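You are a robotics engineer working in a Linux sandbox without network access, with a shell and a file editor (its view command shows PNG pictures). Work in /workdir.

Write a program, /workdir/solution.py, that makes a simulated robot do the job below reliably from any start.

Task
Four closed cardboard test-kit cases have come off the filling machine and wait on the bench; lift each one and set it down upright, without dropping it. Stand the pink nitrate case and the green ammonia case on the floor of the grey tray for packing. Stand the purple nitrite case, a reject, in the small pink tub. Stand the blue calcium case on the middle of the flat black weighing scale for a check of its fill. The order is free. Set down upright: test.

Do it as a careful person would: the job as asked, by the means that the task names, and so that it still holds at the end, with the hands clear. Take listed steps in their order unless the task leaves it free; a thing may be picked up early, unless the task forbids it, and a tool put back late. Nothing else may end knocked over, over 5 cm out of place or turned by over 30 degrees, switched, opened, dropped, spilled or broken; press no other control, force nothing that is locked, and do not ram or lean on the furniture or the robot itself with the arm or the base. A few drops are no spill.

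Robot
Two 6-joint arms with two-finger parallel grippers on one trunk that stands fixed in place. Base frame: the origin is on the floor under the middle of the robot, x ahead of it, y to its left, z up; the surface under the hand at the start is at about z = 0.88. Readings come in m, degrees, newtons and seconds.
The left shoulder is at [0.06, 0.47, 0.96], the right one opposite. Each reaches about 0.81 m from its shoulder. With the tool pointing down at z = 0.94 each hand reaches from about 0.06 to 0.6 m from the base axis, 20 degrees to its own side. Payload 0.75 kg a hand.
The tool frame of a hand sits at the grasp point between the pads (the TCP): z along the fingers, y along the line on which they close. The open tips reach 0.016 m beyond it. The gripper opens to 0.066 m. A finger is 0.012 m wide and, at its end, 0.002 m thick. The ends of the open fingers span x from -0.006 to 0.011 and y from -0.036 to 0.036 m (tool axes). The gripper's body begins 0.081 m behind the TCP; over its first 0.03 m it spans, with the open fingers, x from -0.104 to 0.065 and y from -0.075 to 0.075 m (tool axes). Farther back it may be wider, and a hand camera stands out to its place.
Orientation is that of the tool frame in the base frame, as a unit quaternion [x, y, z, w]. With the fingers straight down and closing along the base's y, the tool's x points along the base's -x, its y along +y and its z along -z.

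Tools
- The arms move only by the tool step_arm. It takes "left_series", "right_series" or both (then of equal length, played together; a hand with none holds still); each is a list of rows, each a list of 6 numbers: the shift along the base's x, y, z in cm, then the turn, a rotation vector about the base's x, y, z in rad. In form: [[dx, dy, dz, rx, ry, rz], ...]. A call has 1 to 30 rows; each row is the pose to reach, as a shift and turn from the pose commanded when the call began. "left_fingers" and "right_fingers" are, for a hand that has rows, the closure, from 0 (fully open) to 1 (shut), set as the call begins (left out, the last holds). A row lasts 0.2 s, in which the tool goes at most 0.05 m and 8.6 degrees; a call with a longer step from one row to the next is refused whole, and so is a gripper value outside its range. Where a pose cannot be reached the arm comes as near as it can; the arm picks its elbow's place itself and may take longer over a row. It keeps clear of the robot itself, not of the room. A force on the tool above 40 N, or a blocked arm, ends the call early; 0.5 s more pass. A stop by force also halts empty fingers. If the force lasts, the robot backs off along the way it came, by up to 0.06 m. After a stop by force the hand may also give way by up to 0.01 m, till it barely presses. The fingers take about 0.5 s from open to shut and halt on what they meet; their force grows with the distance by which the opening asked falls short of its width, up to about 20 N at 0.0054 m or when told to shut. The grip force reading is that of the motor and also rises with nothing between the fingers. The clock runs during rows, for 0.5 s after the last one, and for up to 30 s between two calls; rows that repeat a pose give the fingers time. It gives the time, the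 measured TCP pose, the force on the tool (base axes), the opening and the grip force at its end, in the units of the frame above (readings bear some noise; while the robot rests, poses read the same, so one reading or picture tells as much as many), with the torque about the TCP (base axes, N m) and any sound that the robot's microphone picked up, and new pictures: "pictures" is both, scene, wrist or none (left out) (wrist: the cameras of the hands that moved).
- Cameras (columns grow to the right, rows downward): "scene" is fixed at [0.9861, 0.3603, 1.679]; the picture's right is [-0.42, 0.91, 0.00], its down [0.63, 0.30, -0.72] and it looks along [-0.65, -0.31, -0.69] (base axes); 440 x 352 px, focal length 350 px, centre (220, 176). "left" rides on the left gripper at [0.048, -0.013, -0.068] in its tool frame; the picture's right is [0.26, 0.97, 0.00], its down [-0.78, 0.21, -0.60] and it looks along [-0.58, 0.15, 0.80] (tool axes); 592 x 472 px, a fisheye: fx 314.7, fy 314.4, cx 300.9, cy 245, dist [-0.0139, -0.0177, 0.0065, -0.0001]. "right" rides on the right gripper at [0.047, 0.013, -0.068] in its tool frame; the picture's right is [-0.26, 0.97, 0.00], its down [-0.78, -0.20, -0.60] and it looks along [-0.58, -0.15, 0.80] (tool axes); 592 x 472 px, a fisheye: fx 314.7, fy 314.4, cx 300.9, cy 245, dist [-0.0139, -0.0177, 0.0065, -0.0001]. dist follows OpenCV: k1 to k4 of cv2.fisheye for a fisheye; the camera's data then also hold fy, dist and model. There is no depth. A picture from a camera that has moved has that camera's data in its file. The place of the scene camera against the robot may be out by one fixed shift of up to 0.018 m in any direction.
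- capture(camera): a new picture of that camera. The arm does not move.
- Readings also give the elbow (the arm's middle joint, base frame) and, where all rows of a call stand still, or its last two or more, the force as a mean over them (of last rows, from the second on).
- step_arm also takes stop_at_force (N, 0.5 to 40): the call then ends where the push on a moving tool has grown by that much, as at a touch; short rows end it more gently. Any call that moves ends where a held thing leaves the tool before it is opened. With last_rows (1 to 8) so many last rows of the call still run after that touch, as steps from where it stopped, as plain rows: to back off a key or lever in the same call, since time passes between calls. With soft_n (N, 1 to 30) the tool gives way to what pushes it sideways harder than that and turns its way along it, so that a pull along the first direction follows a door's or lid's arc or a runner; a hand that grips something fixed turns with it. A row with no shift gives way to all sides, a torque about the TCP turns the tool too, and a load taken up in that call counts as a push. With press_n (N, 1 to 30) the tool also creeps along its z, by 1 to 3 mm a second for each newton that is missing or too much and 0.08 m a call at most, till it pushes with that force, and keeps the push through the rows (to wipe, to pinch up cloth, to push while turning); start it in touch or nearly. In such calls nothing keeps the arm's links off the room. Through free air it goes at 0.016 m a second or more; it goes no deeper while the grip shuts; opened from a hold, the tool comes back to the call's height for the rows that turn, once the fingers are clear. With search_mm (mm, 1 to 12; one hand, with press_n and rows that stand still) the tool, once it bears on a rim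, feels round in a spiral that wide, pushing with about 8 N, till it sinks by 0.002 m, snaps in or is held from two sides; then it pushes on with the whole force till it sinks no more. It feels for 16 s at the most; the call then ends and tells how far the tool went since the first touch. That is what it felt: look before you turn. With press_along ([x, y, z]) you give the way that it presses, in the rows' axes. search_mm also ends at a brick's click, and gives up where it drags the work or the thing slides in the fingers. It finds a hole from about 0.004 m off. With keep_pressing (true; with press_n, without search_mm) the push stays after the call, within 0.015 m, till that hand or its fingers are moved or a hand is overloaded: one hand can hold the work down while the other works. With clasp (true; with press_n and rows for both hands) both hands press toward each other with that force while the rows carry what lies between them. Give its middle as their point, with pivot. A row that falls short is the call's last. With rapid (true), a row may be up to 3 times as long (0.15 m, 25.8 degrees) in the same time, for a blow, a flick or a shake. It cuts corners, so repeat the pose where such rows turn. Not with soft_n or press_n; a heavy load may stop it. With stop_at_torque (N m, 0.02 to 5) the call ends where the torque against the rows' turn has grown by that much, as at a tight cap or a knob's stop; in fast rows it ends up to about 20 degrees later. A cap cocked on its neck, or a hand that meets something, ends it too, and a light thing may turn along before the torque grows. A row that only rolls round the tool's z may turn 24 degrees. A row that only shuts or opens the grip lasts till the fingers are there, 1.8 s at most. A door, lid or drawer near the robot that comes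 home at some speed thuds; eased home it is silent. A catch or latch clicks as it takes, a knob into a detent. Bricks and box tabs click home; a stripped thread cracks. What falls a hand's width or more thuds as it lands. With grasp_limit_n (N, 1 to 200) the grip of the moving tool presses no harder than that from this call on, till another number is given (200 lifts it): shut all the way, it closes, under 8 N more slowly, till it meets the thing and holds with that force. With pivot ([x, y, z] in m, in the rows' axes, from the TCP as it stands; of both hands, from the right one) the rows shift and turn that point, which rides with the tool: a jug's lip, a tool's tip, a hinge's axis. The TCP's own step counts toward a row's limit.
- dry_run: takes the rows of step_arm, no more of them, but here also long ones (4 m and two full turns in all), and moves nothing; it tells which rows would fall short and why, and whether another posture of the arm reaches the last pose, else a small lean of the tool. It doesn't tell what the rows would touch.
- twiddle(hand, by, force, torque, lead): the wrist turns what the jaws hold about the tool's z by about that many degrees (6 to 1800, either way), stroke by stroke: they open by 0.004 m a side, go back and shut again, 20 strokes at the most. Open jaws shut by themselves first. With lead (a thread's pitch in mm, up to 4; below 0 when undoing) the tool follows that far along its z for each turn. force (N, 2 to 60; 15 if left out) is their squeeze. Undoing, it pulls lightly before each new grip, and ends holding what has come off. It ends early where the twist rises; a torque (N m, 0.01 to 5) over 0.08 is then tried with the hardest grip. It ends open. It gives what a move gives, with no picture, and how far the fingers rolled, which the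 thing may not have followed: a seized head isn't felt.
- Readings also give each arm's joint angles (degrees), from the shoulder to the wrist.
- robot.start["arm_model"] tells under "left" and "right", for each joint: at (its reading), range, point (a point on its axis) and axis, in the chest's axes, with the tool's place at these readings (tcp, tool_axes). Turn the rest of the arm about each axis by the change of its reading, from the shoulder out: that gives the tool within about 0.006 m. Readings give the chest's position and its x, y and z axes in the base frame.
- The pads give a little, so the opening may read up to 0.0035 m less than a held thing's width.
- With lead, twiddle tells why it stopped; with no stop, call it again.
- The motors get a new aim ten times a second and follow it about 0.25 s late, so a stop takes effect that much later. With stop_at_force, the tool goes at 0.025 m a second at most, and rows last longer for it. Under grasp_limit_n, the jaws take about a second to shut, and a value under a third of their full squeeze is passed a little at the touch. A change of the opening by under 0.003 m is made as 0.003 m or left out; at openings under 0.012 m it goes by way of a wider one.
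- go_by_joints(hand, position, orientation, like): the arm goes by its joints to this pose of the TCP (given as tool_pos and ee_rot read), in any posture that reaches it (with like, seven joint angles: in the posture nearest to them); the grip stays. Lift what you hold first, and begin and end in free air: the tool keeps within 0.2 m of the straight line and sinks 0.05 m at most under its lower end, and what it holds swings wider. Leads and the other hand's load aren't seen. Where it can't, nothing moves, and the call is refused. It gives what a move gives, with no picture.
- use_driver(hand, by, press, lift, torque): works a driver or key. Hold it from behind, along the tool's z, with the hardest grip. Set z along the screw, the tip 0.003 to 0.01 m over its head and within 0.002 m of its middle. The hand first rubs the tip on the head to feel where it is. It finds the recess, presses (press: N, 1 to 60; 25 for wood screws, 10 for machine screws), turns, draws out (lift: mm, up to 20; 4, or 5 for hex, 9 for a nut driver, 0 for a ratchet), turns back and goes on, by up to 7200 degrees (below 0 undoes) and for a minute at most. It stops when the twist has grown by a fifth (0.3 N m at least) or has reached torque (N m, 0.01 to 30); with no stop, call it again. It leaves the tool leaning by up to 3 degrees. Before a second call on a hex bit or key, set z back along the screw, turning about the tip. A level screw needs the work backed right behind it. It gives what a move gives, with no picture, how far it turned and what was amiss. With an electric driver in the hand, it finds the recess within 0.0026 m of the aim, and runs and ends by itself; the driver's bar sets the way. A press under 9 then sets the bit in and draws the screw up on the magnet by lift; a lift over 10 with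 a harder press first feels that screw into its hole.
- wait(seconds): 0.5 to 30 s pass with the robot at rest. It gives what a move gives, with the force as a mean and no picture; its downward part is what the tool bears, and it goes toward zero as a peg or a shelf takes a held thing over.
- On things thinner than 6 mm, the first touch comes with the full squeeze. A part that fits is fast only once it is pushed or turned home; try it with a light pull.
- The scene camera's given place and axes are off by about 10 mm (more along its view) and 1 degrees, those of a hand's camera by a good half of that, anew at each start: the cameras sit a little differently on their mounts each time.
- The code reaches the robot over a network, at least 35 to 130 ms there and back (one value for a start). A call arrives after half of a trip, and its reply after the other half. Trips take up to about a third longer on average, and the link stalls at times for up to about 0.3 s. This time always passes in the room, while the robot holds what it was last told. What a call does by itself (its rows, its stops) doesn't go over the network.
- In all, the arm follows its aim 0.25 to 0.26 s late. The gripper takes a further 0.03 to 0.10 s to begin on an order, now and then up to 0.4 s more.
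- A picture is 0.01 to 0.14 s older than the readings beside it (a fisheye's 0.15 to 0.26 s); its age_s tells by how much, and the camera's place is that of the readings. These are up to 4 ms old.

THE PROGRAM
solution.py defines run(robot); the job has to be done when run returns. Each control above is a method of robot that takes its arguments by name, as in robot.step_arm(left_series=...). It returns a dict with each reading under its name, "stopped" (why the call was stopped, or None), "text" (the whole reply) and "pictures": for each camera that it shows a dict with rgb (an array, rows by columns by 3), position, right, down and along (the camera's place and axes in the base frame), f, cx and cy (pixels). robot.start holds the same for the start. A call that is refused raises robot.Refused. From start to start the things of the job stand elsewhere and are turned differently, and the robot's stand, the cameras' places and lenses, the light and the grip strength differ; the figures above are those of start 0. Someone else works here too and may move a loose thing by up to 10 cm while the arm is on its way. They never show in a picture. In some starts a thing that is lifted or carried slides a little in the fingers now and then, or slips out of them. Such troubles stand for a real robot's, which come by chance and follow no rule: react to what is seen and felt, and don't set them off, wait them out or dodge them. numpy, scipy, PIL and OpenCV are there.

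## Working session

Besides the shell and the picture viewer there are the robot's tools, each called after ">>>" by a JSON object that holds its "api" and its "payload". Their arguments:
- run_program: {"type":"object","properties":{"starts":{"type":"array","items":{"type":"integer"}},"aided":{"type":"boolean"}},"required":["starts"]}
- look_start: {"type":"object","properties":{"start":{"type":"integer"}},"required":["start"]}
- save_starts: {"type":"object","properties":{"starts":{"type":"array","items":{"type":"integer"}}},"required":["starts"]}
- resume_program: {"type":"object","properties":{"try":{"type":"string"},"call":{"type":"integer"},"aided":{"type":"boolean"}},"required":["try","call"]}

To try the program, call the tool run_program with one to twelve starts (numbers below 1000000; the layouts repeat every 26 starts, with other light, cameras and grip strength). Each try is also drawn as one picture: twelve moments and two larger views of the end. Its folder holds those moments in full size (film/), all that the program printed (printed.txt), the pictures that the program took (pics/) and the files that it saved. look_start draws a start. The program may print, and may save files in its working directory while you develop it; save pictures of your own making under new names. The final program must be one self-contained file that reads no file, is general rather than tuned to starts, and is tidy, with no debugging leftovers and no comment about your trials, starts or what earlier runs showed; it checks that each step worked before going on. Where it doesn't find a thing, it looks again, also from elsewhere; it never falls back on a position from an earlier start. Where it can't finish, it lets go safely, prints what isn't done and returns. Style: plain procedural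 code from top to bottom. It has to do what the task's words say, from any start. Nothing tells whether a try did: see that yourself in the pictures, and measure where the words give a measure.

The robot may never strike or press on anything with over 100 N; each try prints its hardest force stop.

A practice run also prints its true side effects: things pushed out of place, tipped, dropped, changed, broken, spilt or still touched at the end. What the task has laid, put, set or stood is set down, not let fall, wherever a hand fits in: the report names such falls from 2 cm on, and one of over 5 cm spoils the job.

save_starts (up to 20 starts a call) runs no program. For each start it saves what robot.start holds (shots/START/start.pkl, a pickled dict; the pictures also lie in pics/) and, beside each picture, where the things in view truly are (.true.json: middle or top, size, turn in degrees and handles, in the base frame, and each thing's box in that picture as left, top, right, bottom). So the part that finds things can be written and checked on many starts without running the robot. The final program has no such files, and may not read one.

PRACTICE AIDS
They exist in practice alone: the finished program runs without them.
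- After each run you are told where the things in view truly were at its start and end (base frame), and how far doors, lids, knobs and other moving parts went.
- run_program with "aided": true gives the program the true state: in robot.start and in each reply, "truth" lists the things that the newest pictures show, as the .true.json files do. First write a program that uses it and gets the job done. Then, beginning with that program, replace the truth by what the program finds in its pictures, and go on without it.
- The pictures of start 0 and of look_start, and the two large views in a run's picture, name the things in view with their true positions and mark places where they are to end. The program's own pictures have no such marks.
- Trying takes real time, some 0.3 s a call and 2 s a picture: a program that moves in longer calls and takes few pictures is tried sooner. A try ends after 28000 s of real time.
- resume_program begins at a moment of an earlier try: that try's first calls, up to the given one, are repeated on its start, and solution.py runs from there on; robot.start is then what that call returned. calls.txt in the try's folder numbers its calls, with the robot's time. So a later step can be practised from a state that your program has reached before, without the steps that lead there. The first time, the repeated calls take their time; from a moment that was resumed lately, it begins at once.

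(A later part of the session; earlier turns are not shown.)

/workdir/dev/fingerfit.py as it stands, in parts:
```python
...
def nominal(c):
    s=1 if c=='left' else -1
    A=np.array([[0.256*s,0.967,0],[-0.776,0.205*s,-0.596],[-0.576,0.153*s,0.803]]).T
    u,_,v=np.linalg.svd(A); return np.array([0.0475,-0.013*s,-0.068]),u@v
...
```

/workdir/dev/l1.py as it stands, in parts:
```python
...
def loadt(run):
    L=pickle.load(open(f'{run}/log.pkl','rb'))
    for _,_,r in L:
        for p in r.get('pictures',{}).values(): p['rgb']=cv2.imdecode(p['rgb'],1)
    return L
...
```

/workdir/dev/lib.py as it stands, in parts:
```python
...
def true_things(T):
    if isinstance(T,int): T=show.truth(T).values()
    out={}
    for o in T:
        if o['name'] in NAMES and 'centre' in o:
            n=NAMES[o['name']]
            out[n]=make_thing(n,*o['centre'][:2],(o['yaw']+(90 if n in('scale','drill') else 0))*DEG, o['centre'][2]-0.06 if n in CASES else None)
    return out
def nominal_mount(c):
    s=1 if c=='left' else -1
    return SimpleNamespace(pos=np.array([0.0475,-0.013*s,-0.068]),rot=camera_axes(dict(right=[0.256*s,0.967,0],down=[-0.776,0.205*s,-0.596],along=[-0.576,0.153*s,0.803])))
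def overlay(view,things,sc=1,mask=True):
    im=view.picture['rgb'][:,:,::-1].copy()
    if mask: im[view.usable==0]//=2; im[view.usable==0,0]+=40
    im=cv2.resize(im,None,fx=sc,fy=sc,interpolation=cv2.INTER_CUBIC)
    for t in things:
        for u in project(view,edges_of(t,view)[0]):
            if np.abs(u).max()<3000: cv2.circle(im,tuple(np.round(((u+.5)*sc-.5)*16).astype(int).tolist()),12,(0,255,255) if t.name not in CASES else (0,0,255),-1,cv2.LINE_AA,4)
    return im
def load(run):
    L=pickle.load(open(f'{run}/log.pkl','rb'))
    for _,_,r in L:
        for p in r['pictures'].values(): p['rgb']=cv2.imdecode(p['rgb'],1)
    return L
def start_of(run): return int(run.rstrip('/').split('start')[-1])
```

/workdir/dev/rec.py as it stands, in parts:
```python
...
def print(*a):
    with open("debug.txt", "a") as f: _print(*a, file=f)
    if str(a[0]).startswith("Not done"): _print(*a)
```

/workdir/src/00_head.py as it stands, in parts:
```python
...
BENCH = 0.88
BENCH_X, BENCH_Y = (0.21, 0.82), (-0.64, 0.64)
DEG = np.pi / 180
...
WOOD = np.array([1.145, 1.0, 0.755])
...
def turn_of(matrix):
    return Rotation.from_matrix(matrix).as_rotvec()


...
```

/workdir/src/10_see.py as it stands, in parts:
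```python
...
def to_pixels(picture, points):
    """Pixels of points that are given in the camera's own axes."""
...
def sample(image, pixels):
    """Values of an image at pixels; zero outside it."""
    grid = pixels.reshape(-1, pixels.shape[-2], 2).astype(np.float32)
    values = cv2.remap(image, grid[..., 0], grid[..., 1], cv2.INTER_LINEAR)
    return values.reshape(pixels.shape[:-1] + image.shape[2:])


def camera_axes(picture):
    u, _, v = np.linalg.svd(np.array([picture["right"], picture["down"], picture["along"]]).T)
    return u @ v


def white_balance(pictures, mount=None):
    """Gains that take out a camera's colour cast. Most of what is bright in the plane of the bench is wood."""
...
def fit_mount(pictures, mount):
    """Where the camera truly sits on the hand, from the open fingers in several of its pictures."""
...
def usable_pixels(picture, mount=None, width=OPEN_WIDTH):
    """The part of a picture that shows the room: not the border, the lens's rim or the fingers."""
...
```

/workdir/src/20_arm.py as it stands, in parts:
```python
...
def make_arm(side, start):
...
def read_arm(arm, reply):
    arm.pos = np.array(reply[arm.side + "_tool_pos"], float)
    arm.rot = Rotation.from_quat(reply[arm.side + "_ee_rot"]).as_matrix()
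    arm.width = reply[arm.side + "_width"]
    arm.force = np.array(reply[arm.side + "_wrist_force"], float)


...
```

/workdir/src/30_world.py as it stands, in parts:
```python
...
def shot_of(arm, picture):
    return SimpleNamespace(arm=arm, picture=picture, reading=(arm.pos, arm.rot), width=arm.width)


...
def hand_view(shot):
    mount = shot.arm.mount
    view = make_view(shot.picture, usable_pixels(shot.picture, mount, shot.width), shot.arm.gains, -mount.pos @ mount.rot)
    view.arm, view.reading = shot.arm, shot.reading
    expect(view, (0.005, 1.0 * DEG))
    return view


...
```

>>> {"api": "run_program", "payload": {"starts": [214,217]}}

```text
start 214: the program ran to its end; ended at 194 s after 76 calls; force stops 0; side effects: none; picture: runs/016_start214/film.png
truly, at the start (base frame, m): nitrate test kit middle [0.307, -0.312, 0.94], turned 9.0 degrees; grey tray top [0.412, -0.079, 0.883], turned -89.0 degrees; ammonia test kit middle [0.314, 0.168, 0.94], turned 106.0 degrees; nitrite test kit middle [0.284, 0.4, 0.94], turned 178.0 degrees; pink tub top [0.466, 0.191, 0.883], turned 172.0 degrees; calcium test kit middle [0.426, -0.348, 0.94], turned -161.0 degrees; bench scale pan top [0.622, -0.05, 0.898], turned 90.0 degrees; grey tray middle [0.412, -0.079, 0.93], turned -89.0 degrees; pink tub middle [0.466, 0.191, 0.92], turned 172.0 degrees; pencil middle [0.53, -0.22, 0.884], turned 95.0 degrees; drill driver direction switch middle [0.622, 0.238, 1.044], slid to -0.005 (shut -0.005, open 0.005); assembly bench second drawer middle [0.445, 0.195, 0.768], slid to 0.0 (shut 0.0, open 0.34); drill driver middle [0.628, 0.244, 1.02], turned -15.0 degrees; drill driver trigger middle [0.634, 0.264, 1.033], slid to -0.0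 (shut 0.0, open 0.008); bench scale middle [0.64, -0.05, 0.889], turned 90.0 degrees; assembly bench third drawer middle [0.445, -0.295, 0.768], slid to 0.0 (shut 0.0, open 0.34)
truly, at the end (base frame, m): nitrate test kit middle [0.307, -0.312, 0.94], turned 9.0 degrees; grey tray top [0.412, -0.079, 0.883], turned -89.0 degrees; ammonia test kit middle [0.314, 0.168, 0.94], turned 106.0 degrees; nitrite test kit middle [0.47, 0.185, 0.944], turned 172.0 degrees; calcium test kit middle [0.426, -0.348, 0.94], turned -161.0 degrees; bench scale pan top [0.622, -0.05, 0.898], turned 90.0 degrees; pink tub middle [0.466, 0.191, 0.92], turned 172.0 degrees; drill driver direction switch middle [0.622, 0.238, 1.044], slid to -0.005 (shut -0.005, open 0.005); drill driver chuck middle [0.652, 0.332, 1.08], turned to 0.0 degrees (shut 0.0, open 360.0); drill driver trigger middle [0.634, 0.264, 1.033], slid to -0.0 (shut 0.0, open 0.008); drill driver middle [0.628, 0.244, 1.02], turned -15.0 degrees; grey tray middle [0.412, -0.079, 0.93], turned -89.0 degrees
truly, parts that move: drill driver direction switch slides from -5 (shut) to 5 (open) mm: -5 at the start, -5 to -5 on the way, -5 at the end; assembly bench second drawer slides from 0 (shut) to 340 (open) mm: 0 at the start, 0 to 0 on the way, 0 at the end; drill driver trigger slides from 0 (shut) to 8 (open) mm: -0 at the start, -0 to -0 on the way, -0 at the end; assembly bench third drawer slides from 0 (shut) to 340 (open) mm: 0 at the start, 0 to 0 on the way, 0 at the end; drill driver chuck turns from 0 (shut) to 360 (open) degrees: 0 at the start, 0 to 0 on the way, 0 at the end; drill driver battery release button slides from 0 (shut) to 4 (open) mm: -0 at the start, -0 to -0 on the way, -0 at the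 end; assembly bench first drawer slides from 0 (shut) to 340 (open) mm: 0 at the start, 0 to 0 on the way, 0 at the end; bench scale tare button slides from 0 (shut) to 2 (open) mm: -0 at the start, -0 to -0 on the way, -0 at the end
Not done: the nitrate case was not seen standing at its place, the tray.
Not done: the ammonia case was not seen standing at its place, the tray.
Not done: the calcium case was not seen standing at its place, the scale.

start 217: the program ran to its end; ended at 314 s after 150 calls; force stops 0; side effects: none; picture: runs/016_start217/film.png
truly, at the start (base frame, m): nitrate test kit middle [0.315, -0.288, 0.94], turned -45.0 degrees; grey tray top [0.391, -0.008, 0.883], turned 88.0 degrees; ammonia test kit middle [0.302, 0.265, 0.94], turned 106.0 degrees; nitrite test kit middle [0.304, 0.383, 0.94], turned 129.0 degrees; pink tub top [0.462, 0.258, 0.883], turned -92.0 degrees; calcium test kit middle [0.446, -0.243, 0.94], turned -163.0 degrees; bench scale pan top [0.622, 0.0, 0.898], turned 90.0 degrees; grey tray middle [0.391, -0.008, 0.93], turned 88.0 degrees; pink tub middle [0.462, 0.258, 0.92], turned -92.0 degrees; drill driver direction switch middle [0.622, 0.288, 1.044], slid to -0.005 (shut -0.005, open 0.005); pencil middle [0.53, -0.17, 0.884], turned 95.0 degrees; drill driver middle [0.628, 0.294, 1.02], turned -15.0 degrees; assembly bench second drawer middle [0.445, 0.245, 0.768], slid to 0.0 (shut 0.0, open 0.34); drill driver trigger middle [0.634, 0.314, 1.033], slid to -0.0 (shut 0.0, open 0.008); assembly bench third drawer middle [0.445, -0.245, 0.768], slid to 0.0 (shut 0.0, open 0.34); drill battery middle [0.633, 0.312, 0.905], turned -15.0 degrees
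truly, at the end (base frame, m): nitrate test kit middle [0.391, -0.068, 0.944], turned -2.0 degrees; grey tray top [0.392, -0.008, 0.883], turned 88.0 degrees; ammonia test kit middle [0.395, 0.051, 0.944], turned 178.0 degrees; nitrite test kit middle [0.464, 0.256, 0.944], turned 89.0 degrees; pink tub top [0.462, 0.258, 0.883], turned -92.0 degrees; calcium test kit middle [0.618, -0.003, 0.958], turned -122.0 degrees; pink tub middle [0.462, 0.258, 0.92], turned -92.0 degrees; drill driver direction switch middle [0.622, 0.288, 1.044], slid to -0.005 (shut -0.005, open 0.005); drill driver chuck middle [0.652, 0.382, 1.08], turned to 0.0 degrees (shut 0.0, open 360.0); drill driver middle [0.628, 0.294, 1.02], turned -15.0 degrees; drill driver trigger middle [0.634, 0.314, 1.033], slid to -0.0 (shut 0.0, open 0.008)
truly, parts that move: drill driver direction switch slides from -5 (shut) to 5 (open) mm: -5 at the start, -5 to -5 on the way, -5 at the end; assembly bench second drawer slides from 0 (shut) to 340 (open) mm: 0 at the start, 0 to 0 on the way, 0 at the end; drill driver trigger slides from 0 (shut) to 8 (open) mm: -0 at the start, -0 to -0 on the way, -0 at the end; assembly bench third drawer slides from 0 (shut) to 340 (open) mm: 0 at the start, 0 to 0 on the way, 0 at the end; drill driver chuck turns from 0 (shut) to 360 (open) degrees: 0 at the start, 0 to 0 on the way, 0 at the end; drill driver battery release button slides from 0 (shut) to 4 (open) mm: -0 at the start, -0 to -0 on the way, -0 at the end; assembly bench fourth drawer slides from 0 (shut) to 340 (open) mm: 0 at the start, 0 to 0 on the way, 0 at the end; bench scale tare button slides from 0 (shut) to 2 (open) mm: -0 at the start, -0 to -0 on the way, -0 at the end
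```

```bash
cd /workdir && grep -v 'down gap' runs/016_start214/debug.txt | cut -c1-140; echo ------; grep -E 'found|LOOK|MOVED|weak|^[a-z]' runs/016_start217/debug.txt | cut -c1-140; cat dev/s2.py | cut -c1-220
```

```text
   found tray [0.763 0.653 0.88 ] 70 18 56.0
   found tub [0.467 0.191 0.88 ] 172 408 619.0
   found scale [0.824 0.64  0.88 ] 42 0 0.0
   found nitrate [0.713 0.64  0.88 ] 45 3 7.0
   found ammonia [0.313 0.17  0.88 ] 105 523 697.0
   found nitrite [0.284 0.405 0.88 ] -2 237 313.0
   found calcium [0.713 0.64  0.88 ] 45 3 7.0
   found tray [0.833 0.614 0.88 ] 42 0 0.0
   found scale [ 0.603 -0.052  0.88 ] 1 206 447.0
   found nitrate [ 0.828 -0.646  0.88 ] 149 0 0.0
   found calcium [ 0.814 -0.656  0.88 ] 136 0 0.0
  LOOK AGAIN {'tray', 'nitrate', 'calcium'} None
   found tray [0.811 0.536 0.88 ] 41 87 325.0
   found nitrate [0.835 0.546 0.88 ] 17 44 119.0
   found calcium [0.835 0.546 0.88 ] 17 44 119.0
nitrite left 0.6 [0.349 0.028 0.   ] [ 0.284  0.405  0.88  -0.026] [0.466 0.192 0.883 6.138] False
  close in 1.0 150
  close in 0.94 159
  closed 0.0445
   grip [19.6 33.7 -0.1] 1 0.85 128.0
   spot False 0.6 [0.467 0.193 0.883 6.138]
   grip [19.4 33.3 -0.2] 4 0.86 130.0
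   spot False 0.6 [0.467 0.193 0.883 6.135]
   eased gap 14.8 f 2.5
   grip [19.2 33.2 -0.1] 1 0.86 131.0
   eased gap 4.0 f 5.5
  LOOK AGAIN {'tray', 'nitrate', 'calcium'} None
   found tray [0.838 0.549 0.88 ] 33 71 295.0
   found nitrate [0.471 0.187 0.883] 172 358 425.0
   found calcium [0.832 0.545 0.88 ] 14 42 119.0
Not done: the nitrate case was not seen standing at its place, the tray.
Not done: the ammonia case was not seen standing at its place, the tray.
Not done: the calcium case was not seen standing at its place, the scale.
------
   found tray [ 0.395 -0.009  0.88 ] 88 882 1230.0
   found tub [0.465 0.259 0.88 ] 88 484 609.0
   found scale [ 0.639 -0.004  0.88 ] 0 237 316.0
   found nitrate [ 0.319 -0.291  0.88 ] 135 411 469.0
   found ammonia [0.304 0.265 0.88 ] 107 477 572.0
   found nitrite [0.305 0.384 0.88 ] 129 283 343.0
   found calcium [ 0.45  -0.246  0.88 ] 17 450 548.0
nitrate right 0.5 [0.349 0.028 0.   ] [ 0.319 -0.291  0.88   5.505] [ 0.393 -0.069  0.883  6.252] False
calcium right 1.9 [1.134 0.028 0.   ] [ 0.451 -0.246  0.88   0.319] [ 0.62  -0.006  0.898  1.046] False
nitrite left 0.7 [0.349 0.028 0.   ] [0.306 0.384 0.88  5.397] [0.464 0.258 0.883 4.673] False
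   weak ammonia 18 37.0 None
   MOVED {'ammonia'} {'ammonia': None}
  LOOK AGAIN {'ammonia'} None
   found ammonia [0.303 0.264 0.88 ] 107 566 672.0
ammonia left 0.5 [0.436 0.028 0.   ] [0.303 0.264 0.88  5.014] [0.396 0.051 0.883 6.253] False
from lib import *
import lib
from multiprocessing import Pool
cv2.setNumThreads(1)
S={}
for f in sorted(glob.glob('tmp/surveys*.pkl')): S.update(pickle.load(open(f,'rb')))
LOG=[]
lib.print=lambda *a:LOG.append(a)
def prep(run):
    cell,scene,shots=pickle.loads(pickle.dumps(S[run]))
    cell.scene.gains=white_balance([scene])
    for a in cell.arms: a.gains=white_balance([s.picture for s in shots if s.arm is a],a.mount)
    return cell,scene,shots
def one(run):
    LOG.clear(); cell,scene,shots=prep(run); t0=time.time()
    map_bench(cell,scene_view(cell,scene),shots); T=true_things(start_of(run))
    names=[*FLOORS,*CASES]
    e=np.array([cell.things[n].pos[:2]-T[n].pos[:2] for n in names]); ey=np.array([wrap(yaw_of(cell.things[n])-yaw_of(T[n]),np.pi)/DEG for n in names])
    P=np.array([T[n].pos[:2] for n in names]); P=P-P.mean(0); A=np.zeros((7,2,3)); A[:,0,0]=A[:,1,1]=1; A[:,0,2]=-P[:,1]; A[:,1,2]=P[:,0]
    c=least_squares(lambda c:(A@c-e).ravel(),np.zeros(3),loss='cauchy',f_scale=0.002).x
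    sup=[l[4]/max(l[5],1) for l in LOG if l[0]=='   found'][-7:]
    return run,1000*length(e-A@c),ey,sup,1000*c[:2],cell.lost,time.time()-t0
if __name__=='__main__':
    runs=[r for r in S if len(sys.argv)<2 or r.split('start')[-1] in sys.argv[1:]]
    R=Pool(2).map(one,runs)
    for run,e,ey,sup,c,lost,dt in R:
        if e.max()>4.5 or np.abs(ey).max()>2.5 or min(sup)<0.58 or lost or len(sys.argv)>1: print(run[-4:],e.round(),ey.round(),np.round(sup,2),c.round(),lost)
    print('mean err',np.mean([r[1] for r in R],0).round(1),'yaw',np.mean([np.abs(r[2]) for r in R],0).round(1),'sup',np.mean([r[3] for r in R],0).round(2),'min',np.min([r[3] for r in R],0).round(2),'t',np.mean([r[6] for 
```

```bash
cd /workdir && cat > dev/v1.py <<'EOF'
from l1 import *
import lib; lib.print=lambda *a:None
def survey_data(run):
    L=loadt(run); st=L[0][2]; p=st['pictures']['scene']
    cell=SimpleNamespace(arms=[make_arm(s,st) for s in('left','right')],scene=SimpleNamespace(pos=p['position'],rot=camera_axes(p),doubt=(0.015,DEG),gains=white_balance([p])),things={},lost=set(),vouched=set())
    shots=[shot_of(a,st['pictures'][a.side]) for a in cell.arms]
    for n,kw,r in L[1:]:
        if n=='capture': scene=r['pictures']['scene']; break
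        if n=='step_arm':
            for a in cell.arms: read_arm(a,r)
            shots+=[shot_of(a,r['pictures'][a.side]) for a in cell.arms if a.side in r['pictures']]
    for a in cell.arms:
        own=[s.picture for s in shots if s.arm is a]; a.nominal=a.mount
        a.mount,a.gains=fit_mount(own,a.mount),white_balance(own,a.mount)
    return cell,scene,shots
if __name__=='__main__':
    cell,scene,shots=survey_data(sys.argv[1])
    for a in cell.arms: print(a.side,a.gains,1000*(a.mount.pos-a.nominal.pos),turn_of(a.mount.rot@a.nominal.rot.T)/DEG)
    print(cell.scene.gains)
    T=list(true_things(start_of(sys.argv[1])%26).values()); ims=[]
    for v in [hand_view(shots[i]) for i in (3,5,7,11,2,4)]:
        m=v.maps; a=cv2.resize(overlay(v,T),(474,378))
        b=cv2.resize(np.uint8(255*np.clip(np.dstack([m['calcium']+m['tray']*.5,m['wood']*.5+m['tray']*.5,m['nitrate']+m['tray']*.5]),0,1)*v.usable[...,None]),(474,378))
        ims.append(np.vstack([a,b]))
    cv2.imwrite('dev/tmp/v1.png',np.vstack([np.hstack(ims[:3]),np.hstack(ims[3:])]))
EOF
python3 dev/v1.py runs/016_start214
```

```text
left [0.892 1.    1.059] [-1.174  3.339 -9.597] [-0.184  0.158  0.185]
right [1.048 1.    0.816] [ 2.309  4.185 -7.302] [-1.14   0.137 -0.081]
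[0.939 1.    1.038]
```

View /workdir/dev/tmp/v1.png

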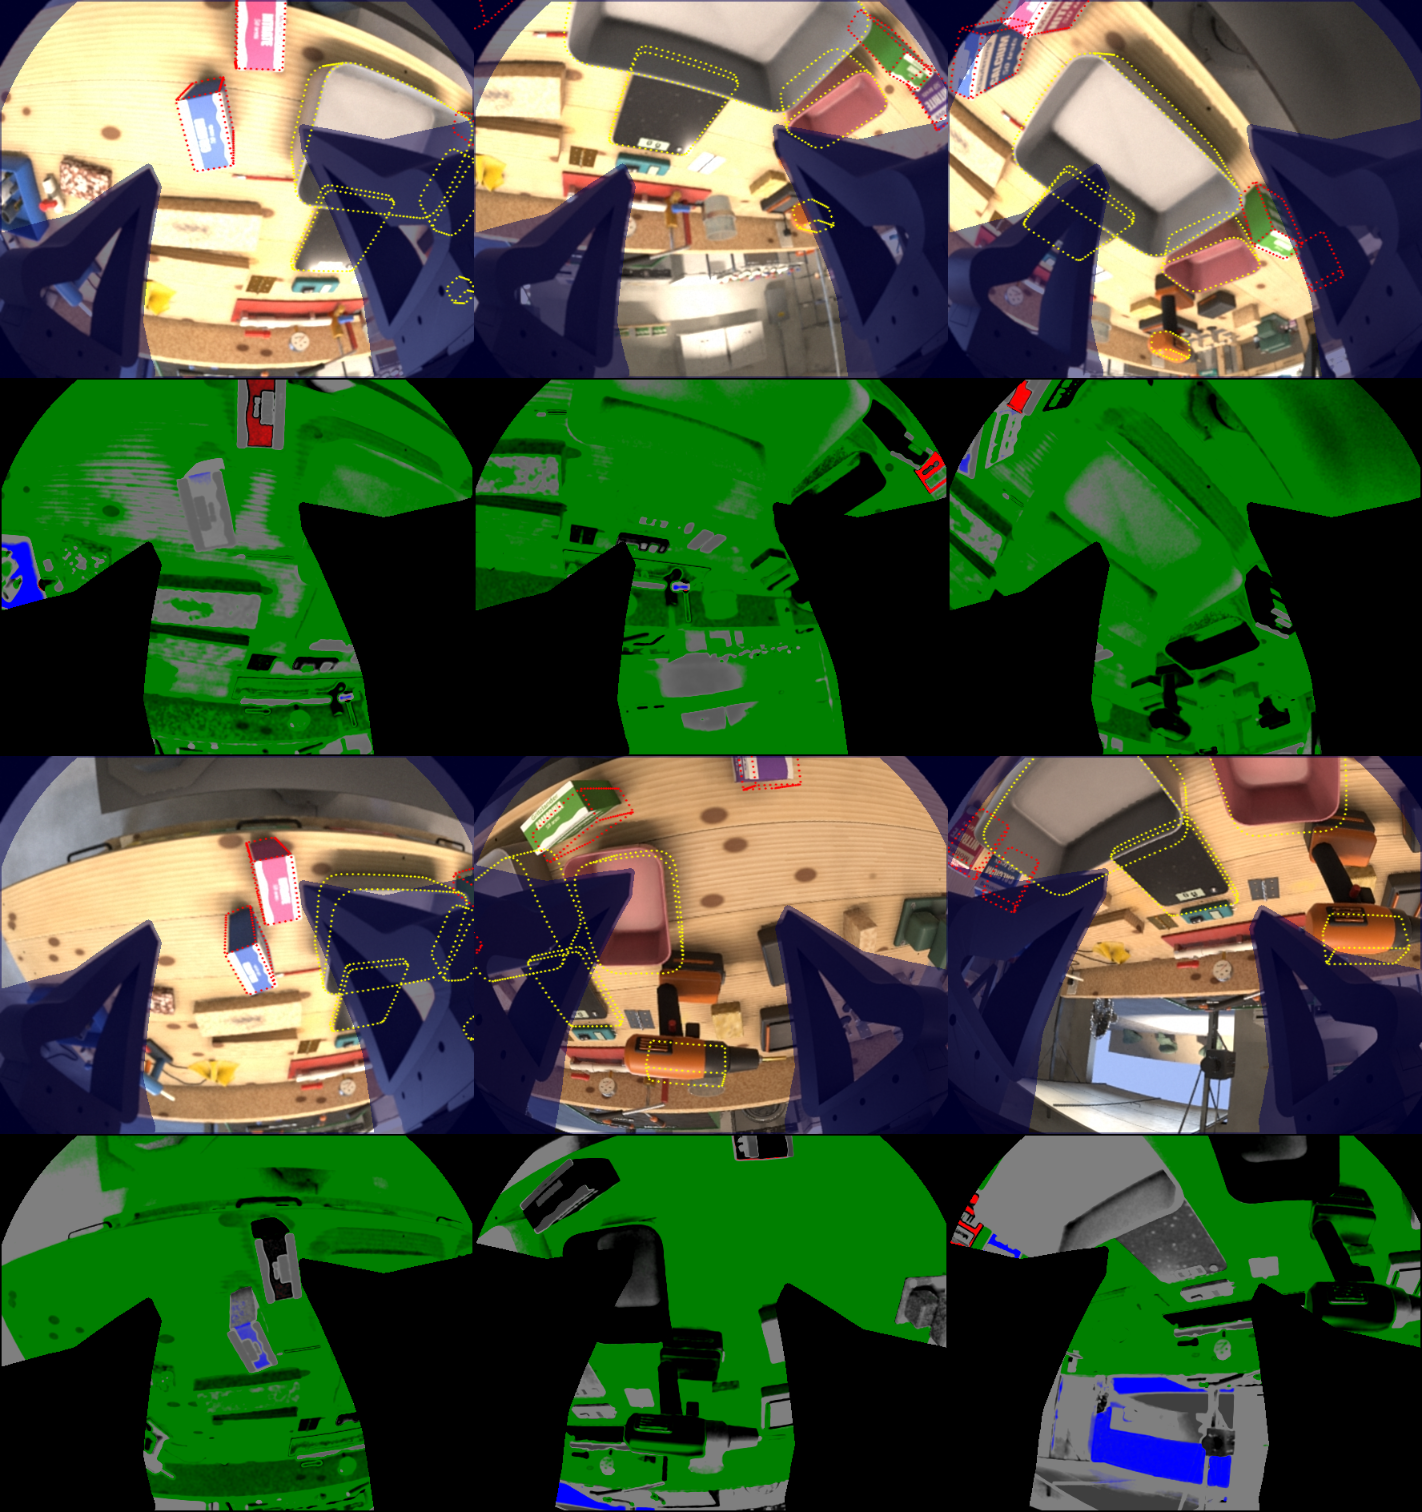

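```bash
cd /workdir && ls shots | wc -l; du -sh shots runs; df -h . | tail -1; cat dev/s3.py | cut -c1-200 | head -20; ls dev/tmp/*.pkl
```

```text
60
186M	shots
4.5G	runs
/dev/vda        252G  6.6G   75G   9% /
from s2 import *
def two(run):
    LOG.clear(); cell,scene,shots=prep(run)
    map_bench(cell,scene_view(cell,scene),shots); things=[t for n,t in cell.things.items() if n!='drill']
    views=[hand_view(s) for s in shots[2:]]
    for v in views: fit_view(v,things,[cell.things['drill']])
    views=[pinned(v) for v in views+[cell.scene]]; rng=np.random.default_rng(start_of(run)); out=[]
    for t in things:
        a=rng.uniform(0,6.3); d=rng.uniform(.03,.1)
        cell.things[t.name]=make_thing(t.name,t.pos[0]+d*np.cos(a),t.pos[1]+d*np.sin(a),yaw_of(t)+rng.uniform(-.5,.5)); cell.lost={t.name}
        t0=time.time(); find_again(cell,views,t.name); n=cell.things[t.name]
        out.append((t.name,1000*length(n.pos-t.pos),wrap(yaw_of(n)-yaw_of(t),np.pi)/DEG,bool(cell.lost),LOG[-1][4]/max(LOG[-1][5],1),time.time()-t0)); cell.things[t.name]=t; cell.lost=set()
    return run,out
if __name__=='__main__':
    R=Pool(2).map(two,[r for r in S if len(sys.argv)<2 or r.split('start')[-1] in sys.argv[1:]])
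    for run,out in R:
        for o in out:
            if o[1]>3 or abs(o[2])>2 or o[3] or o[4]<0.55: print(run[-4:],o[0],np.round(o[1:],2))
    print('time',np.mean([o[5] for _,out in R for o in out]))
dev/tmp/same.pkl
```

>>> {"api": "save_starts", "payload": {"starts": [2000,2001,2002,2003,2004,2005,2006,2007,2008,2009,2010,2011,2012,2013,2014,2015,2016,2017,2018,214]}}

```text
shots/2000: start.pkl, pics/000_scene.true.json, pics/000_right.true.json, pics/000_left.true.json
shots/2001: start.pkl, pics/000_scene.true.json, pics/000_right.true.json, pics/000_left.true.json
shots/2002: start.pkl, pics/000_scene.true.json, pics/000_right.true.json, pics/000_left.true.json
shots/2003: start.pkl, pics/000_scene.true.json, pics/000_right.true.json, pics/000_left.true.json
shots/2004: start.pkl, pics/000_scene.true.json, pics/000_right.true.json, pics/000_left.true.json
shots/2005: start.pkl, pics/000_scene.true.json, pics/000_right.true.json, pics/000_left.true.json
shots/2006: start.pkl, pics/000_scene.true.json, pics/000_right.true.json, pics/000_left.true.json
shots/2007: start.pkl, pics/000_scene.true.json, pics/000_right.true.json, pics/000_left.true.json
shots/2008: start.pkl, pics/000_scene.true.json, pics/000_right.true.json, pics/000_left.true.json
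shots/2009: start.pkl, pics/000_scene.true.json, pics/000_right.true.json, pics/000_left.true.json
shots/2010: start.pkl, pics/000_scene.true.json, pics/000_right.true.json, pics/000_left.true.json
shots/2011: start.pkl, pics/000_scene.true.json, pics/000_right.true.json, pics/000_left.true.json
shots/2012: start.pkl, pics/000_scene.true.json, pics/000_right.true.json, pics/000_left.true.json
shots/2013: start.pkl, pics/000_scene.true.json, pics/000_right.true.json, pics/000_left.true.json
shots/2014: start.pkl, pics/000_scene.true.json, pics/000_right.true.json, pics/000_left.true.json
shots/2015: start.pkl, pics/000_scene.true.json, pics/000_right.true.json, pics/000_left.true.json
shots/2016: start.pkl, pics/000_scene.true.json, pics/000_right.true.json, pics/000_left.true.json
shots/2017: start.pkl, pics/000_scene.true.json, pics/000_right.true.json, pics/000_left.true.json
shots/2018: start.pkl, pics/000_scene.true.json, pics/000_right.true.json, pics/000_left.true.json
shots/214: start.pkl, pics/000_scene.true.json, pics/000_right.true.json, pics/000_left.true.json
```

>>> {"api": "save_starts", "payload": {"starts": [2019,2020,2021,2022,2023,2024,2025,2026,2027,2028,2029,2030,2031,2032,2033,2034,2035,2036,2037,2038]}}

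```text
shots/2019: start.pkl, pics/000_scene.true.json, pics/000_right.true.json, pics/000_left.true.json
shots/2020: start.pkl, pics/000_scene.true.json, pics/000_right.true.json, pics/000_left.true.json
shots/2021: start.pkl, pics/000_scene.true.json, pics/000_right.true.json, pics/000_left.true.json
shots/2022: start.pkl, pics/000_scene.true.json, pics/000_right.true.json, pics/000_left.true.json
shots/2023: start.pkl, pics/000_scene.true.json, pics/000_right.true.json, pics/000_left.true.json
shots/2024: start.pkl, pics/000_scene.true.json, pics/000_right.true.json, pics/000_left.true.json
shots/2025: start.pkl, pics/000_scene.true.json, pics/000_right.true.json, pics/000_left.true.json
shots/2026: start.pkl, pics/000_scene.true.json, pics/000_right.true.json, pics/000_left.true.json
shots/2027: start.pkl, pics/000_scene.true.json, pics/000_right.true.json, pics/000_left.true.json
shots/2028: start.pkl, pics/000_scene.true.json, pics/000_right.true.json, pics/000_left.true.json
shots/2029: start.pkl, pics/000_scene.true.json, pics/000_right.true.json, pics/000_left.true.json
shots/2030: start.pkl, pics/000_scene.true.json, pics/000_right.true.json, pics/000_left.true.json
shots/2031: start.pkl, pics/000_scene.true.json, pics/000_right.true.json, pics/000_left.true.json
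shots/2032: start.pkl, pics/000_scene.true.json, pics/000_right.true.json, pics/000_left.true.json
shots/2033: start.pkl, pics/000_scene.true.json, pics/000_right.true.json, pics/000_left.true.json
shots/2034: start.pkl, pics/000_scene.true.json, pics/000_right.true.json, pics/000_left.true.json
shots/2035: start.pkl, pics/000_scene.true.json, pics/000_right.true.json, pics/000_left.true.json
shots/2036: start.pkl, pics/000_scene.true.json, pics/000_right.true.json, pics/000_left.true.json
shots/2037: start.pkl, pics/000_scene.true.json, pics/000_right.true.json, pics/000_left.true.json
shots/2038: start.pkl, pics/000_scene.true.json, pics/000_right.true.json, pics/000_left.true.json
```

>>> {"api": "save_starts", "payload": {"starts": [2039,2040,2041,2042,2043,2044,2045,2046,2047,2048,2049,2050,2051,2052,2053,2054,2055,2056,2057,2058]}}

```text
shots/2039: start.pkl, pics/000_scene.true.json, pics/000_right.true.json, pics/000_left.true.json
shots/2040: start.pkl, pics/000_scene.true.json, pics/000_right.true.json, pics/000_left.true.json
shots/2041: start.pkl, pics/000_scene.true.json, pics/000_right.true.json, pics/000_left.true.json
shots/2042: start.pkl, pics/000_scene.true.json, pics/000_right.true.json, pics/000_left.true.json
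shots/2043: start.pkl, pics/000_scene.true.json, pics/000_right.true.json, pics/000_left.true.json
shots/2044: start.pkl, pics/000_scene.true.json, pics/000_right.true.json, pics/000_left.true.json
shots/2045: start.pkl, pics/000_scene.true.json, pics/000_right.true.json, pics/000_left.true.json
shots/2046: start.pkl, pics/000_scene.true.json, pics/000_right.true.json, pics/000_left.true.json
shots/2047: start.pkl, pics/000_scene.true.json, pics/000_right.true.json, pics/000_left.true.json
shots/2048: start.pkl, pics/000_scene.true.json, pics/000_right.true.json, pics/000_left.true.json
shots/2049: start.pkl, pics/000_scene.true.json, pics/000_right.true.json, pics/000_left.true.json
shots/2050: start.pkl, pics/000_scene.true.json, pics/000_right.true.json, pics/000_left.true.json
shots/2051: start.pkl, pics/000_scene.true.json, pics/000_right.true.json, pics/000_left.true.json
shots/2052: start.pkl, pics/000_scene.true.json, pics/000_right.true.json, pics/000_left.true.json
shots/2053: start.pkl, pics/000_scene.true.json, pics/000_right.true.json, pics/000_left.true.json
shots/2054: start.pkl, pics/000_scene.true.json, pics/000_right.true.json, pics/000_left.true.json
shots/2055: start.pkl, pics/000_scene.true.json, pics/000_right.true.json, pics/000_left.true.json
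shots/2056: start.pkl, pics/000_scene.true.json, pics/000_right.true.json, pics/000_left.true.json
shots/2057: start.pkl, pics/000_scene.true.json, pics/000_right.true.json, pics/000_left.true.json
shots/2058: start.pkl, pics/000_scene.true.json, pics/000_right.true.json, pics/000_left.true.json
```

>>> {"api": "save_starts", "payload": {"starts": [2059,2060,2061,2062,2063,2064,2065,2066,2067,2068,2069,2070,2071,2072,2073,2074,2075,2076,2077,2078]}}

```text
shots/2059: start.pkl, pics/000_scene.true.json, pics/000_right.true.json, pics/000_left.true.json
shots/2060: start.pkl, pics/000_scene.true.json, pics/000_right.true.json, pics/000_left.true.json
shots/2061: start.pkl, pics/000_scene.true.json, pics/000_right.true.json, pics/000_left.true.json
shots/2062: start.pkl, pics/000_scene.true.json, pics/000_right.true.json, pics/000_left.true.json
shots/2063: start.pkl, pics/000_scene.true.json, pics/000_right.true.json, pics/000_left.true.json
shots/2064: start.pkl, pics/000_scene.true.json, pics/000_right.true.json, pics/000_left.true.json
shots/2065: start.pkl, pics/000_scene.true.json, pics/000_right.true.json, pics/000_left.true.json
shots/2066: start.pkl, pics/000_scene.true.json, pics/000_right.true.json, pics/000_left.true.json
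shots/2067: start.pkl, pics/000_scene.true.json, pics/000_right.true.json, pics/000_left.true.json
shots/2068: start.pkl, pics/000_scene.true.json, pics/000_right.true.json, pics/000_left.true.json
shots/2069: start.pkl, pics/000_scene.true.json, pics/000_right.true.json, pics/000_left.true.json
shots/2070: start.pkl, pics/000_scene.true.json, pics/000_right.true.json, pics/000_left.true.json
shots/2071: start.pkl, pics/000_scene.true.json, pics/000_right.true.json, pics/000_left.true.json
shots/2072: start.pkl, pics/000_scene.true.json, pics/000_right.true.json, pics/000_left.true.json
shots/2073: start.pkl, pics/000_scene.true.json, pics/000_right.true.json, pics/000_left.true.json
shots/2074: start.pkl, pics/000_scene.true.json, pics/000_right.true.json, pics/000_left.true.json
shots/2075: start.pkl, pics/000_scene.true.json, pics/000_right.true.json, pics/000_left.true.json
shots/2076: start.pkl, pics/000_scene.true.json, pics/000_right.true.json, pics/000_left.true.json
shots/2077: start.pkl, pics/000_scene.true.json, pics/000_right.true.json, pics/000_left.true.json
shots/2078: start.pkl, pics/000_scene.true.json, pics/000_right.true.json, pics/000_left.true.json
```

>>> {"api": "save_starts", "payload": {"starts": [2079,2080,2081,2082,2083,2084,2085,2086,2087,2088,2089,2090,2091,2092,2093,2094,2095,2096,2097,2098]}}

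```text
shots/2079: start.pkl, pics/000_scene.true.json, pics/000_right.true.json, pics/000_left.true.json
shots/2080: start.pkl, pics/000_scene.true.json, pics/000_right.true.json, pics/000_left.true.json
shots/2081: start.pkl, pics/000_scene.true.json, pics/000_right.true.json, pics/000_left.true.json
shots/2082: start.pkl, pics/000_scene.true.json, pics/000_right.true.json, pics/000_left.true.json
shots/2083: start.pkl, pics/000_scene.true.json, pics/000_right.true.json, pics/000_left.true.json
shots/2084: start.pkl, pics/000_scene.true.json, pics/000_right.true.json, pics/000_left.true.json
shots/2085: start.pkl, pics/000_scene.true.json, pics/000_right.true.json, pics/000_left.true.json
shots/2086: start.pkl, pics/000_scene.true.json, pics/000_right.true.json, pics/000_left.true.json
shots/2087: start.pkl, pics/000_scene.true.json, pics/000_right.true.json, pics/000_left.true.json
shots/2088: start.pkl, pics/000_scene.true.json, pics/000_right.true.json, pics/000_left.true.json
shots/2089: start.pkl, pics/000_scene.true.json, pics/000_right.true.json, pics/000_left.true.json
shots/2090: start.pkl, pics/000_scene.true.json, pics/000_right.true.json, pics/000_left.true.json
shots/2091: start.pkl, pics/000_scene.true.json, pics/000_right.true.json, pics/000_left.true.json
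shots/2092: start.pkl, pics/000_scene.true.json, pics/000_right.true.json, pics/000_left.true.json
shots/2093: start.pkl, pics/000_scene.true.json, pics/000_right.true.json, pics/000_left.true.json
shots/2094: start.pkl, pics/000_scene.true.json, pics/000_right.true.json, pics/000_left.true.json
shots/2095: start.pkl, pics/000_scene.true.json, pics/000_right.true.json, pics/000_left.true.json
shots/2096: start.pkl, pics/000_scene.true.json, pics/000_right.true.json, pics/000_left.true.json
shots/2097: start.pkl, pics/000_scene.true.json, pics/000_right.true.json, pics/000_left.true.json
shots/2098: start.pkl, pics/000_scene.true.json, pics/000_right.true.json, pics/000_left.true.json
```

```bash
cd /workdir && cat > dev/x1.py <<'EOF'
from lib import *
import os
def bench_colours(pictures,mount):
    points=np.dstack(np.meshgrid(np.linspace(0.25,0.65,60),np.linspace(*BENCH_Y,160),BENCH)); out=[]
    for p in pictures:
        px=to_pixels(p,(points-p['position'])@camera_axes(p))
        out.append(sample(p['rgb'],px)[sample(usable_pixels(p,mount),px)>0.99])
    return np.vstack(out)+1.0
if __name__=='__main__':
    rows=[]
    for s in sorted(map(int,os.listdir('shots'))):
        st=pickle.load(open(f'shots/{s}/start.pkl','rb'))
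        for c in ('scene','left','right'):
            p=st['pictures'][c]; m=None if c=='scene' else nominal_mount(c); col=bench_colours([p],m)
            g=white_balance([p],m); grey=cv2.cvtColor(p['rgb'],cv2.COLOR_RGB2GRAY)
            noise=np.median(np.abs(cv2.Laplacian(grey,cv2.CV_32F)))
            rows.append((s,c,np.percentile(col[:,1],75),np.mean(col.max(1)>=250),g[0],g[2],noise))
    pickle.dump(rows,open('dev/tmp/expo.pkl','wb'))
    for c in ('scene','left','right'):
        A=np.array([r[2:] for r in rows if r[1]==c]); print(c,len(A)); print(np.percentile(A,[0,2,10,50,90,98,100],axis=0).T)
    for k,nm,sg in ((2,'bright',-1),(2,'dark',1),(3,'clip',-1),(4,'gR low',1),(4,'gR hi',-1),(5,'gB low',1),(5,'gB hi',-1),(6,'noise',-1)):
        print(nm,[(r[0],r[1][0],round(float(r[k]),2)) for r in sorted(rows,key=lambda r:sg*r[k])[:8]])
EOF
python3 dev/x1.py
```

```text
scene 160
[[105.    131.    136.9   153.    180.2   189.46  226.   ]
 [  0.      0.      0.      0.004   0.05    0.17    0.501]
 [  0.787   0.846   0.869   0.896   0.931   0.953   1.002]
 [  0.919   1.005   1.034   1.08    1.117   1.149   1.172]
 [  3.      4.      5.      7.     10.     12.     13.   ]]
left 160
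[[101.    121.    131.    154.    180.1   205.1   250.   ]
 [  0.      0.      0.      0.013   0.159   0.249   0.344]
 [  0.824   0.859   0.873   0.917   0.998   1.051   1.094]
 [  0.809   0.844   0.879   1.036   1.088   1.112   1.135]
 [  2.      2.      3.      4.      5.      6.      6.   ]]
right 160
[[113.    120.18  131.9   150.    171.1   181.    255.   ]
 [  0.      0.      0.      0.005   0.053   0.144   0.415]
 [  0.775   0.853   0.872   0.911   0.958   1.009   1.034]
 [  0.845   0.849   0.893   1.064   1.114   1.148   1.214]
 [  2.      2.      2.      3.      5.      6.      6.   ]]
bright [(214, 'r', 255.0), (2069, 'l', 250.0), (2002, 's', 226.0), (2029, 's', 224.0), (24, 'l', 223.0), (2095, 'l', 208.0), (18, 's', 206.0), (2036, 'l', 206.0)]
dark [(2072, 'l', 101.0), (2096, 's', 105.0), (2005, 'r', 113.0), (1018, 'l', 116.0), (2028, 'r', 117.0), (2057, 's', 117.0), (31, 'r', 118.0), (2071, 'r', 120.0)]
clip [(2029, 's', 0.5), (214, 'r', 0.41), (2002, 's', 0.38), (2069, 'l', 0.34), (24, 'l', 0.33), (2095, 'l', 0.28), (18, 's', 0.27), (2033, 'l', 0.25)]
gR low [(2024, 'r', 0.77), (33, 'r', 0.78), (2069, 's', 0.79), (2086, 's', 0.82), (2084, 'l', 0.82), (11, 's', 0.84), (1004, 's', 0.85), (2026, 'r', 0.85)]
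gR hi [(2082, 'l', 1.09), (2069, 'l', 1.08), (2049, 'l', 1.07), (24, 'l', 1.05), (13, 'l', 1.04), (214, 'r', 1.03), (2044, 'l', 1.03), (3, 'l', 1.02)]
gB low [(2069, 'l', 0.81), (2070, 'l', 0.83), (2044, 'l', 0.84), (2033, 'l', 0.84), (17, 'r', 0.84), (2038, 'r', 0.85), (1005, 'r', 0.85), (2063, 'r', 0.85)]
gB hi [(2024, 'r', 1.21), (2069, 's', 1.17), (2060, 's', 1.17), (2049, 'r', 1.16), (33, 'r', 1.16), (11, 's', 1.15), (2031, 'r', 1.15), (1006, 's', 1.15)]
noise [(2026, 's', 13.0), (25, 's', 12.0), (37, 's', 12.0), (1007, 's', 12.0), (1008, 's', 12.0), (2066, 's', 12.0), (2080, 's', 12.0), (15, 's', 11.0)]
```

```bash
cd /workdir && cat > dev/x2.py <<'EOF'
from v1 import *
from x1 import bench_colours
from multiprocessing import Pool
cv2.setNumThreads(1)
def one(run):
    cell,scene,shots=survey_data(run)
    return run,(cell,scene,shots)
if __name__=='__main__':
    import os
    S=pickle.load(open('dev/tmp/surveys.pkl','rb')) if os.path.exists('dev/tmp/surveys.pkl') else {}
    runs=[r for r in sorted(glob.glob('runs/0*')) if int(r[5:8])>=8 and r not in S and glob.glob(r+'/log.pkl')]
    S.update(Pool(2).map(one,runs,1)); pickle.dump(S,open('dev/tmp/surveys.pkl','wb')); print(len(S))
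EOF
OMP_NUM_THREADS=1 python3 dev/x2.py && cat > dev/x3.py <<'EOF'
from x1 import *
S=pickle.load(open('dev/tmp/surveys.pkl','rb'))
def old(c):
    b=c[(c[:,1]>np.median(c[:,1]))&(c.max(1)<250)]; return WOOD/np.median(b/b[:,1:2],0)
def new(c):
    c=c[(c.max(1)<250)&(c[:,2]<0.8*c[:,1])]
    b=c[c[:,1]>np.percentile(c[:,1],30)]; return WOOD/np.median(b/b[:,1:2],0)
D=[];E=[]
for run,(cell,scene,shots) in S.items():
    for side,ps,m in [('scene',[scene],None)]+[(a.side,[s.picture for s in shots if s.arm is a],a.mount) for a in cell.arms]:
        c=bench_colours(ps,m); o,n=old(c),new(c); D.append((run[-12:],side,o,n,np.percentile(c[:,1],75)))
        if side!='scene': E.append(new(bench_colours(ps[:1],m))/n)
d=np.array([r[3]/r[2] for r in D]); print('new/old',np.percentile(d,[2,10,50,90,98],axis=0).T)
for i in np.argsort(-np.abs(np.log(d)).max(1))[:6]: print(*D[i])
print('first picture alone / all',np.percentile(E,[0,10,50,90,100],axis=0).T)
G={}
for s in sorted(map(int,os.listdir('shots'))):
    st=pickle.load(open(f'shots/{s}/start.pkl','rb'))
    for k in ('scene','left','right'):
        c=bench_colours([st['pictures'][k]],None if k=='scene' else nominal_mount(k)); G[s,k]=(new(c),old(c))
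for k in ('scene','left','right'): print(k,np.percentile([g[0] for key,g in G.items() if key[1]==k],[0,2,50,98,100],axis=0).T[[0,2]])
for key in [(214,'right'),(2069,'left'),(2002,'scene'),(2029,'scene'),(24,'left'),(2095,'left'),(2069,'scene'),(2024,'right'),(2096,'scene')]: print(key,*G[key])
print([(k,g[0].round(2),g[1].round(2)) for k,g in G.items() if k[1]=='scene' and np.abs(np.log(g[0]/g[1])).max()>0.03])
EOF
python3 dev/x3.py
```

```text
37
new/old [[0.986 0.989 0.994 0.999 1.   ]
 [1.    1.    1.    1.    1.   ]
 [1.001 1.003 1.015 1.03  1.037]]
016_start214 right [1.051 1.    0.814] [0.921 1.    1.064] 238.0
014_start169 left [0.902 1.    1.044] [0.889 1.    1.089] 182.0
016_start217 left [0.962 1.    1.034] [0.942 1.    1.072] 181.0
010_start138 right [0.888 1.    1.066] [0.875 1.    1.104] 153.0
014_start164 right [0.921 1.    1.099] [0.91  1.    1.136] 147.0
011_start145 right [0.905 1.    1.042] [0.896 1.    1.077] 158.0
first picture alone / all [[0.985 0.994 1.002 1.011 1.038]
 [1.    1.    1.    1.    1.   ]
 [0.972 0.989 1.001 1.016 1.035]]
scene [[0.785 0.845 0.893 0.947 0.963]
 [0.99  1.025 1.089 1.153 1.203]]
left [[0.814 0.839 0.891 0.971 1.001]
 [0.99  1.02  1.094 1.153 1.172]]
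right [[0.767 0.843 0.89  0.943 0.981]
 [1.01  1.036 1.111 1.184 1.241]]
(214, 'right') [0.942 1.    1.076] [1.034 1.    0.856]
(2069, 'left') [0.951 1.    1.07 ] [1.084 1.    0.809]
(2002, 'scene') [0.932 1.    1.09 ] [1.002 1.    1.079]
(2029, 'scene') [0.885 1.    1.084] [0.998 1.    1.064]
(24, 'left') [0.93  1.    1.017] [1.053 1.    0.948]
(2095, 'left') [0.886 1.    1.119] [1.007 1.    0.891]
(2069, 'scene') [0.785 1.    1.174] [0.787 1.    1.172]
(2024, 'right') [0.767 1.    1.241] [0.775 1.    1.214]
(2096, 'scene') [0.87  1.    1.106] [0.871 1.    1.1  ]
[((17, 'scene'), array([0.9, 1. , 1.1]), array([0.91, 1.  , 1.07])), ((18, 'scene'), array([0.89, 1.  , 1.1 ]), array([0.95, 1.  , 1.01])), ((31, 'scene'), array([0.89, 1.  , 1.09]), array([0.9 , 1.  , 1.05])), ((32, 'scene'), array([0.89, 1.  , 1.11]), array([0.91, 1.  , 1.06])), ((1017, 'scene'), array([0.85, 1.  , 1.09]), array([0.86, 1.  , 1.06])), ((2002, 'scene'), array([0.93, 1.  , 1.09]), array([1.  , 1.  , 1.08])), ((2012, 'scene'), array([0.89, 1.  , 1.11]), array([0.9 , 1.  , 1.08])), ((2029, 'scene'), array([0.89, 1.  , 1.08]), array([1.  , 1.  , 1.06])), ((2036, 'scene'), array([0.87, 1.  , 1.07]), array([0.95, 1.  , 0.92]))]
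```

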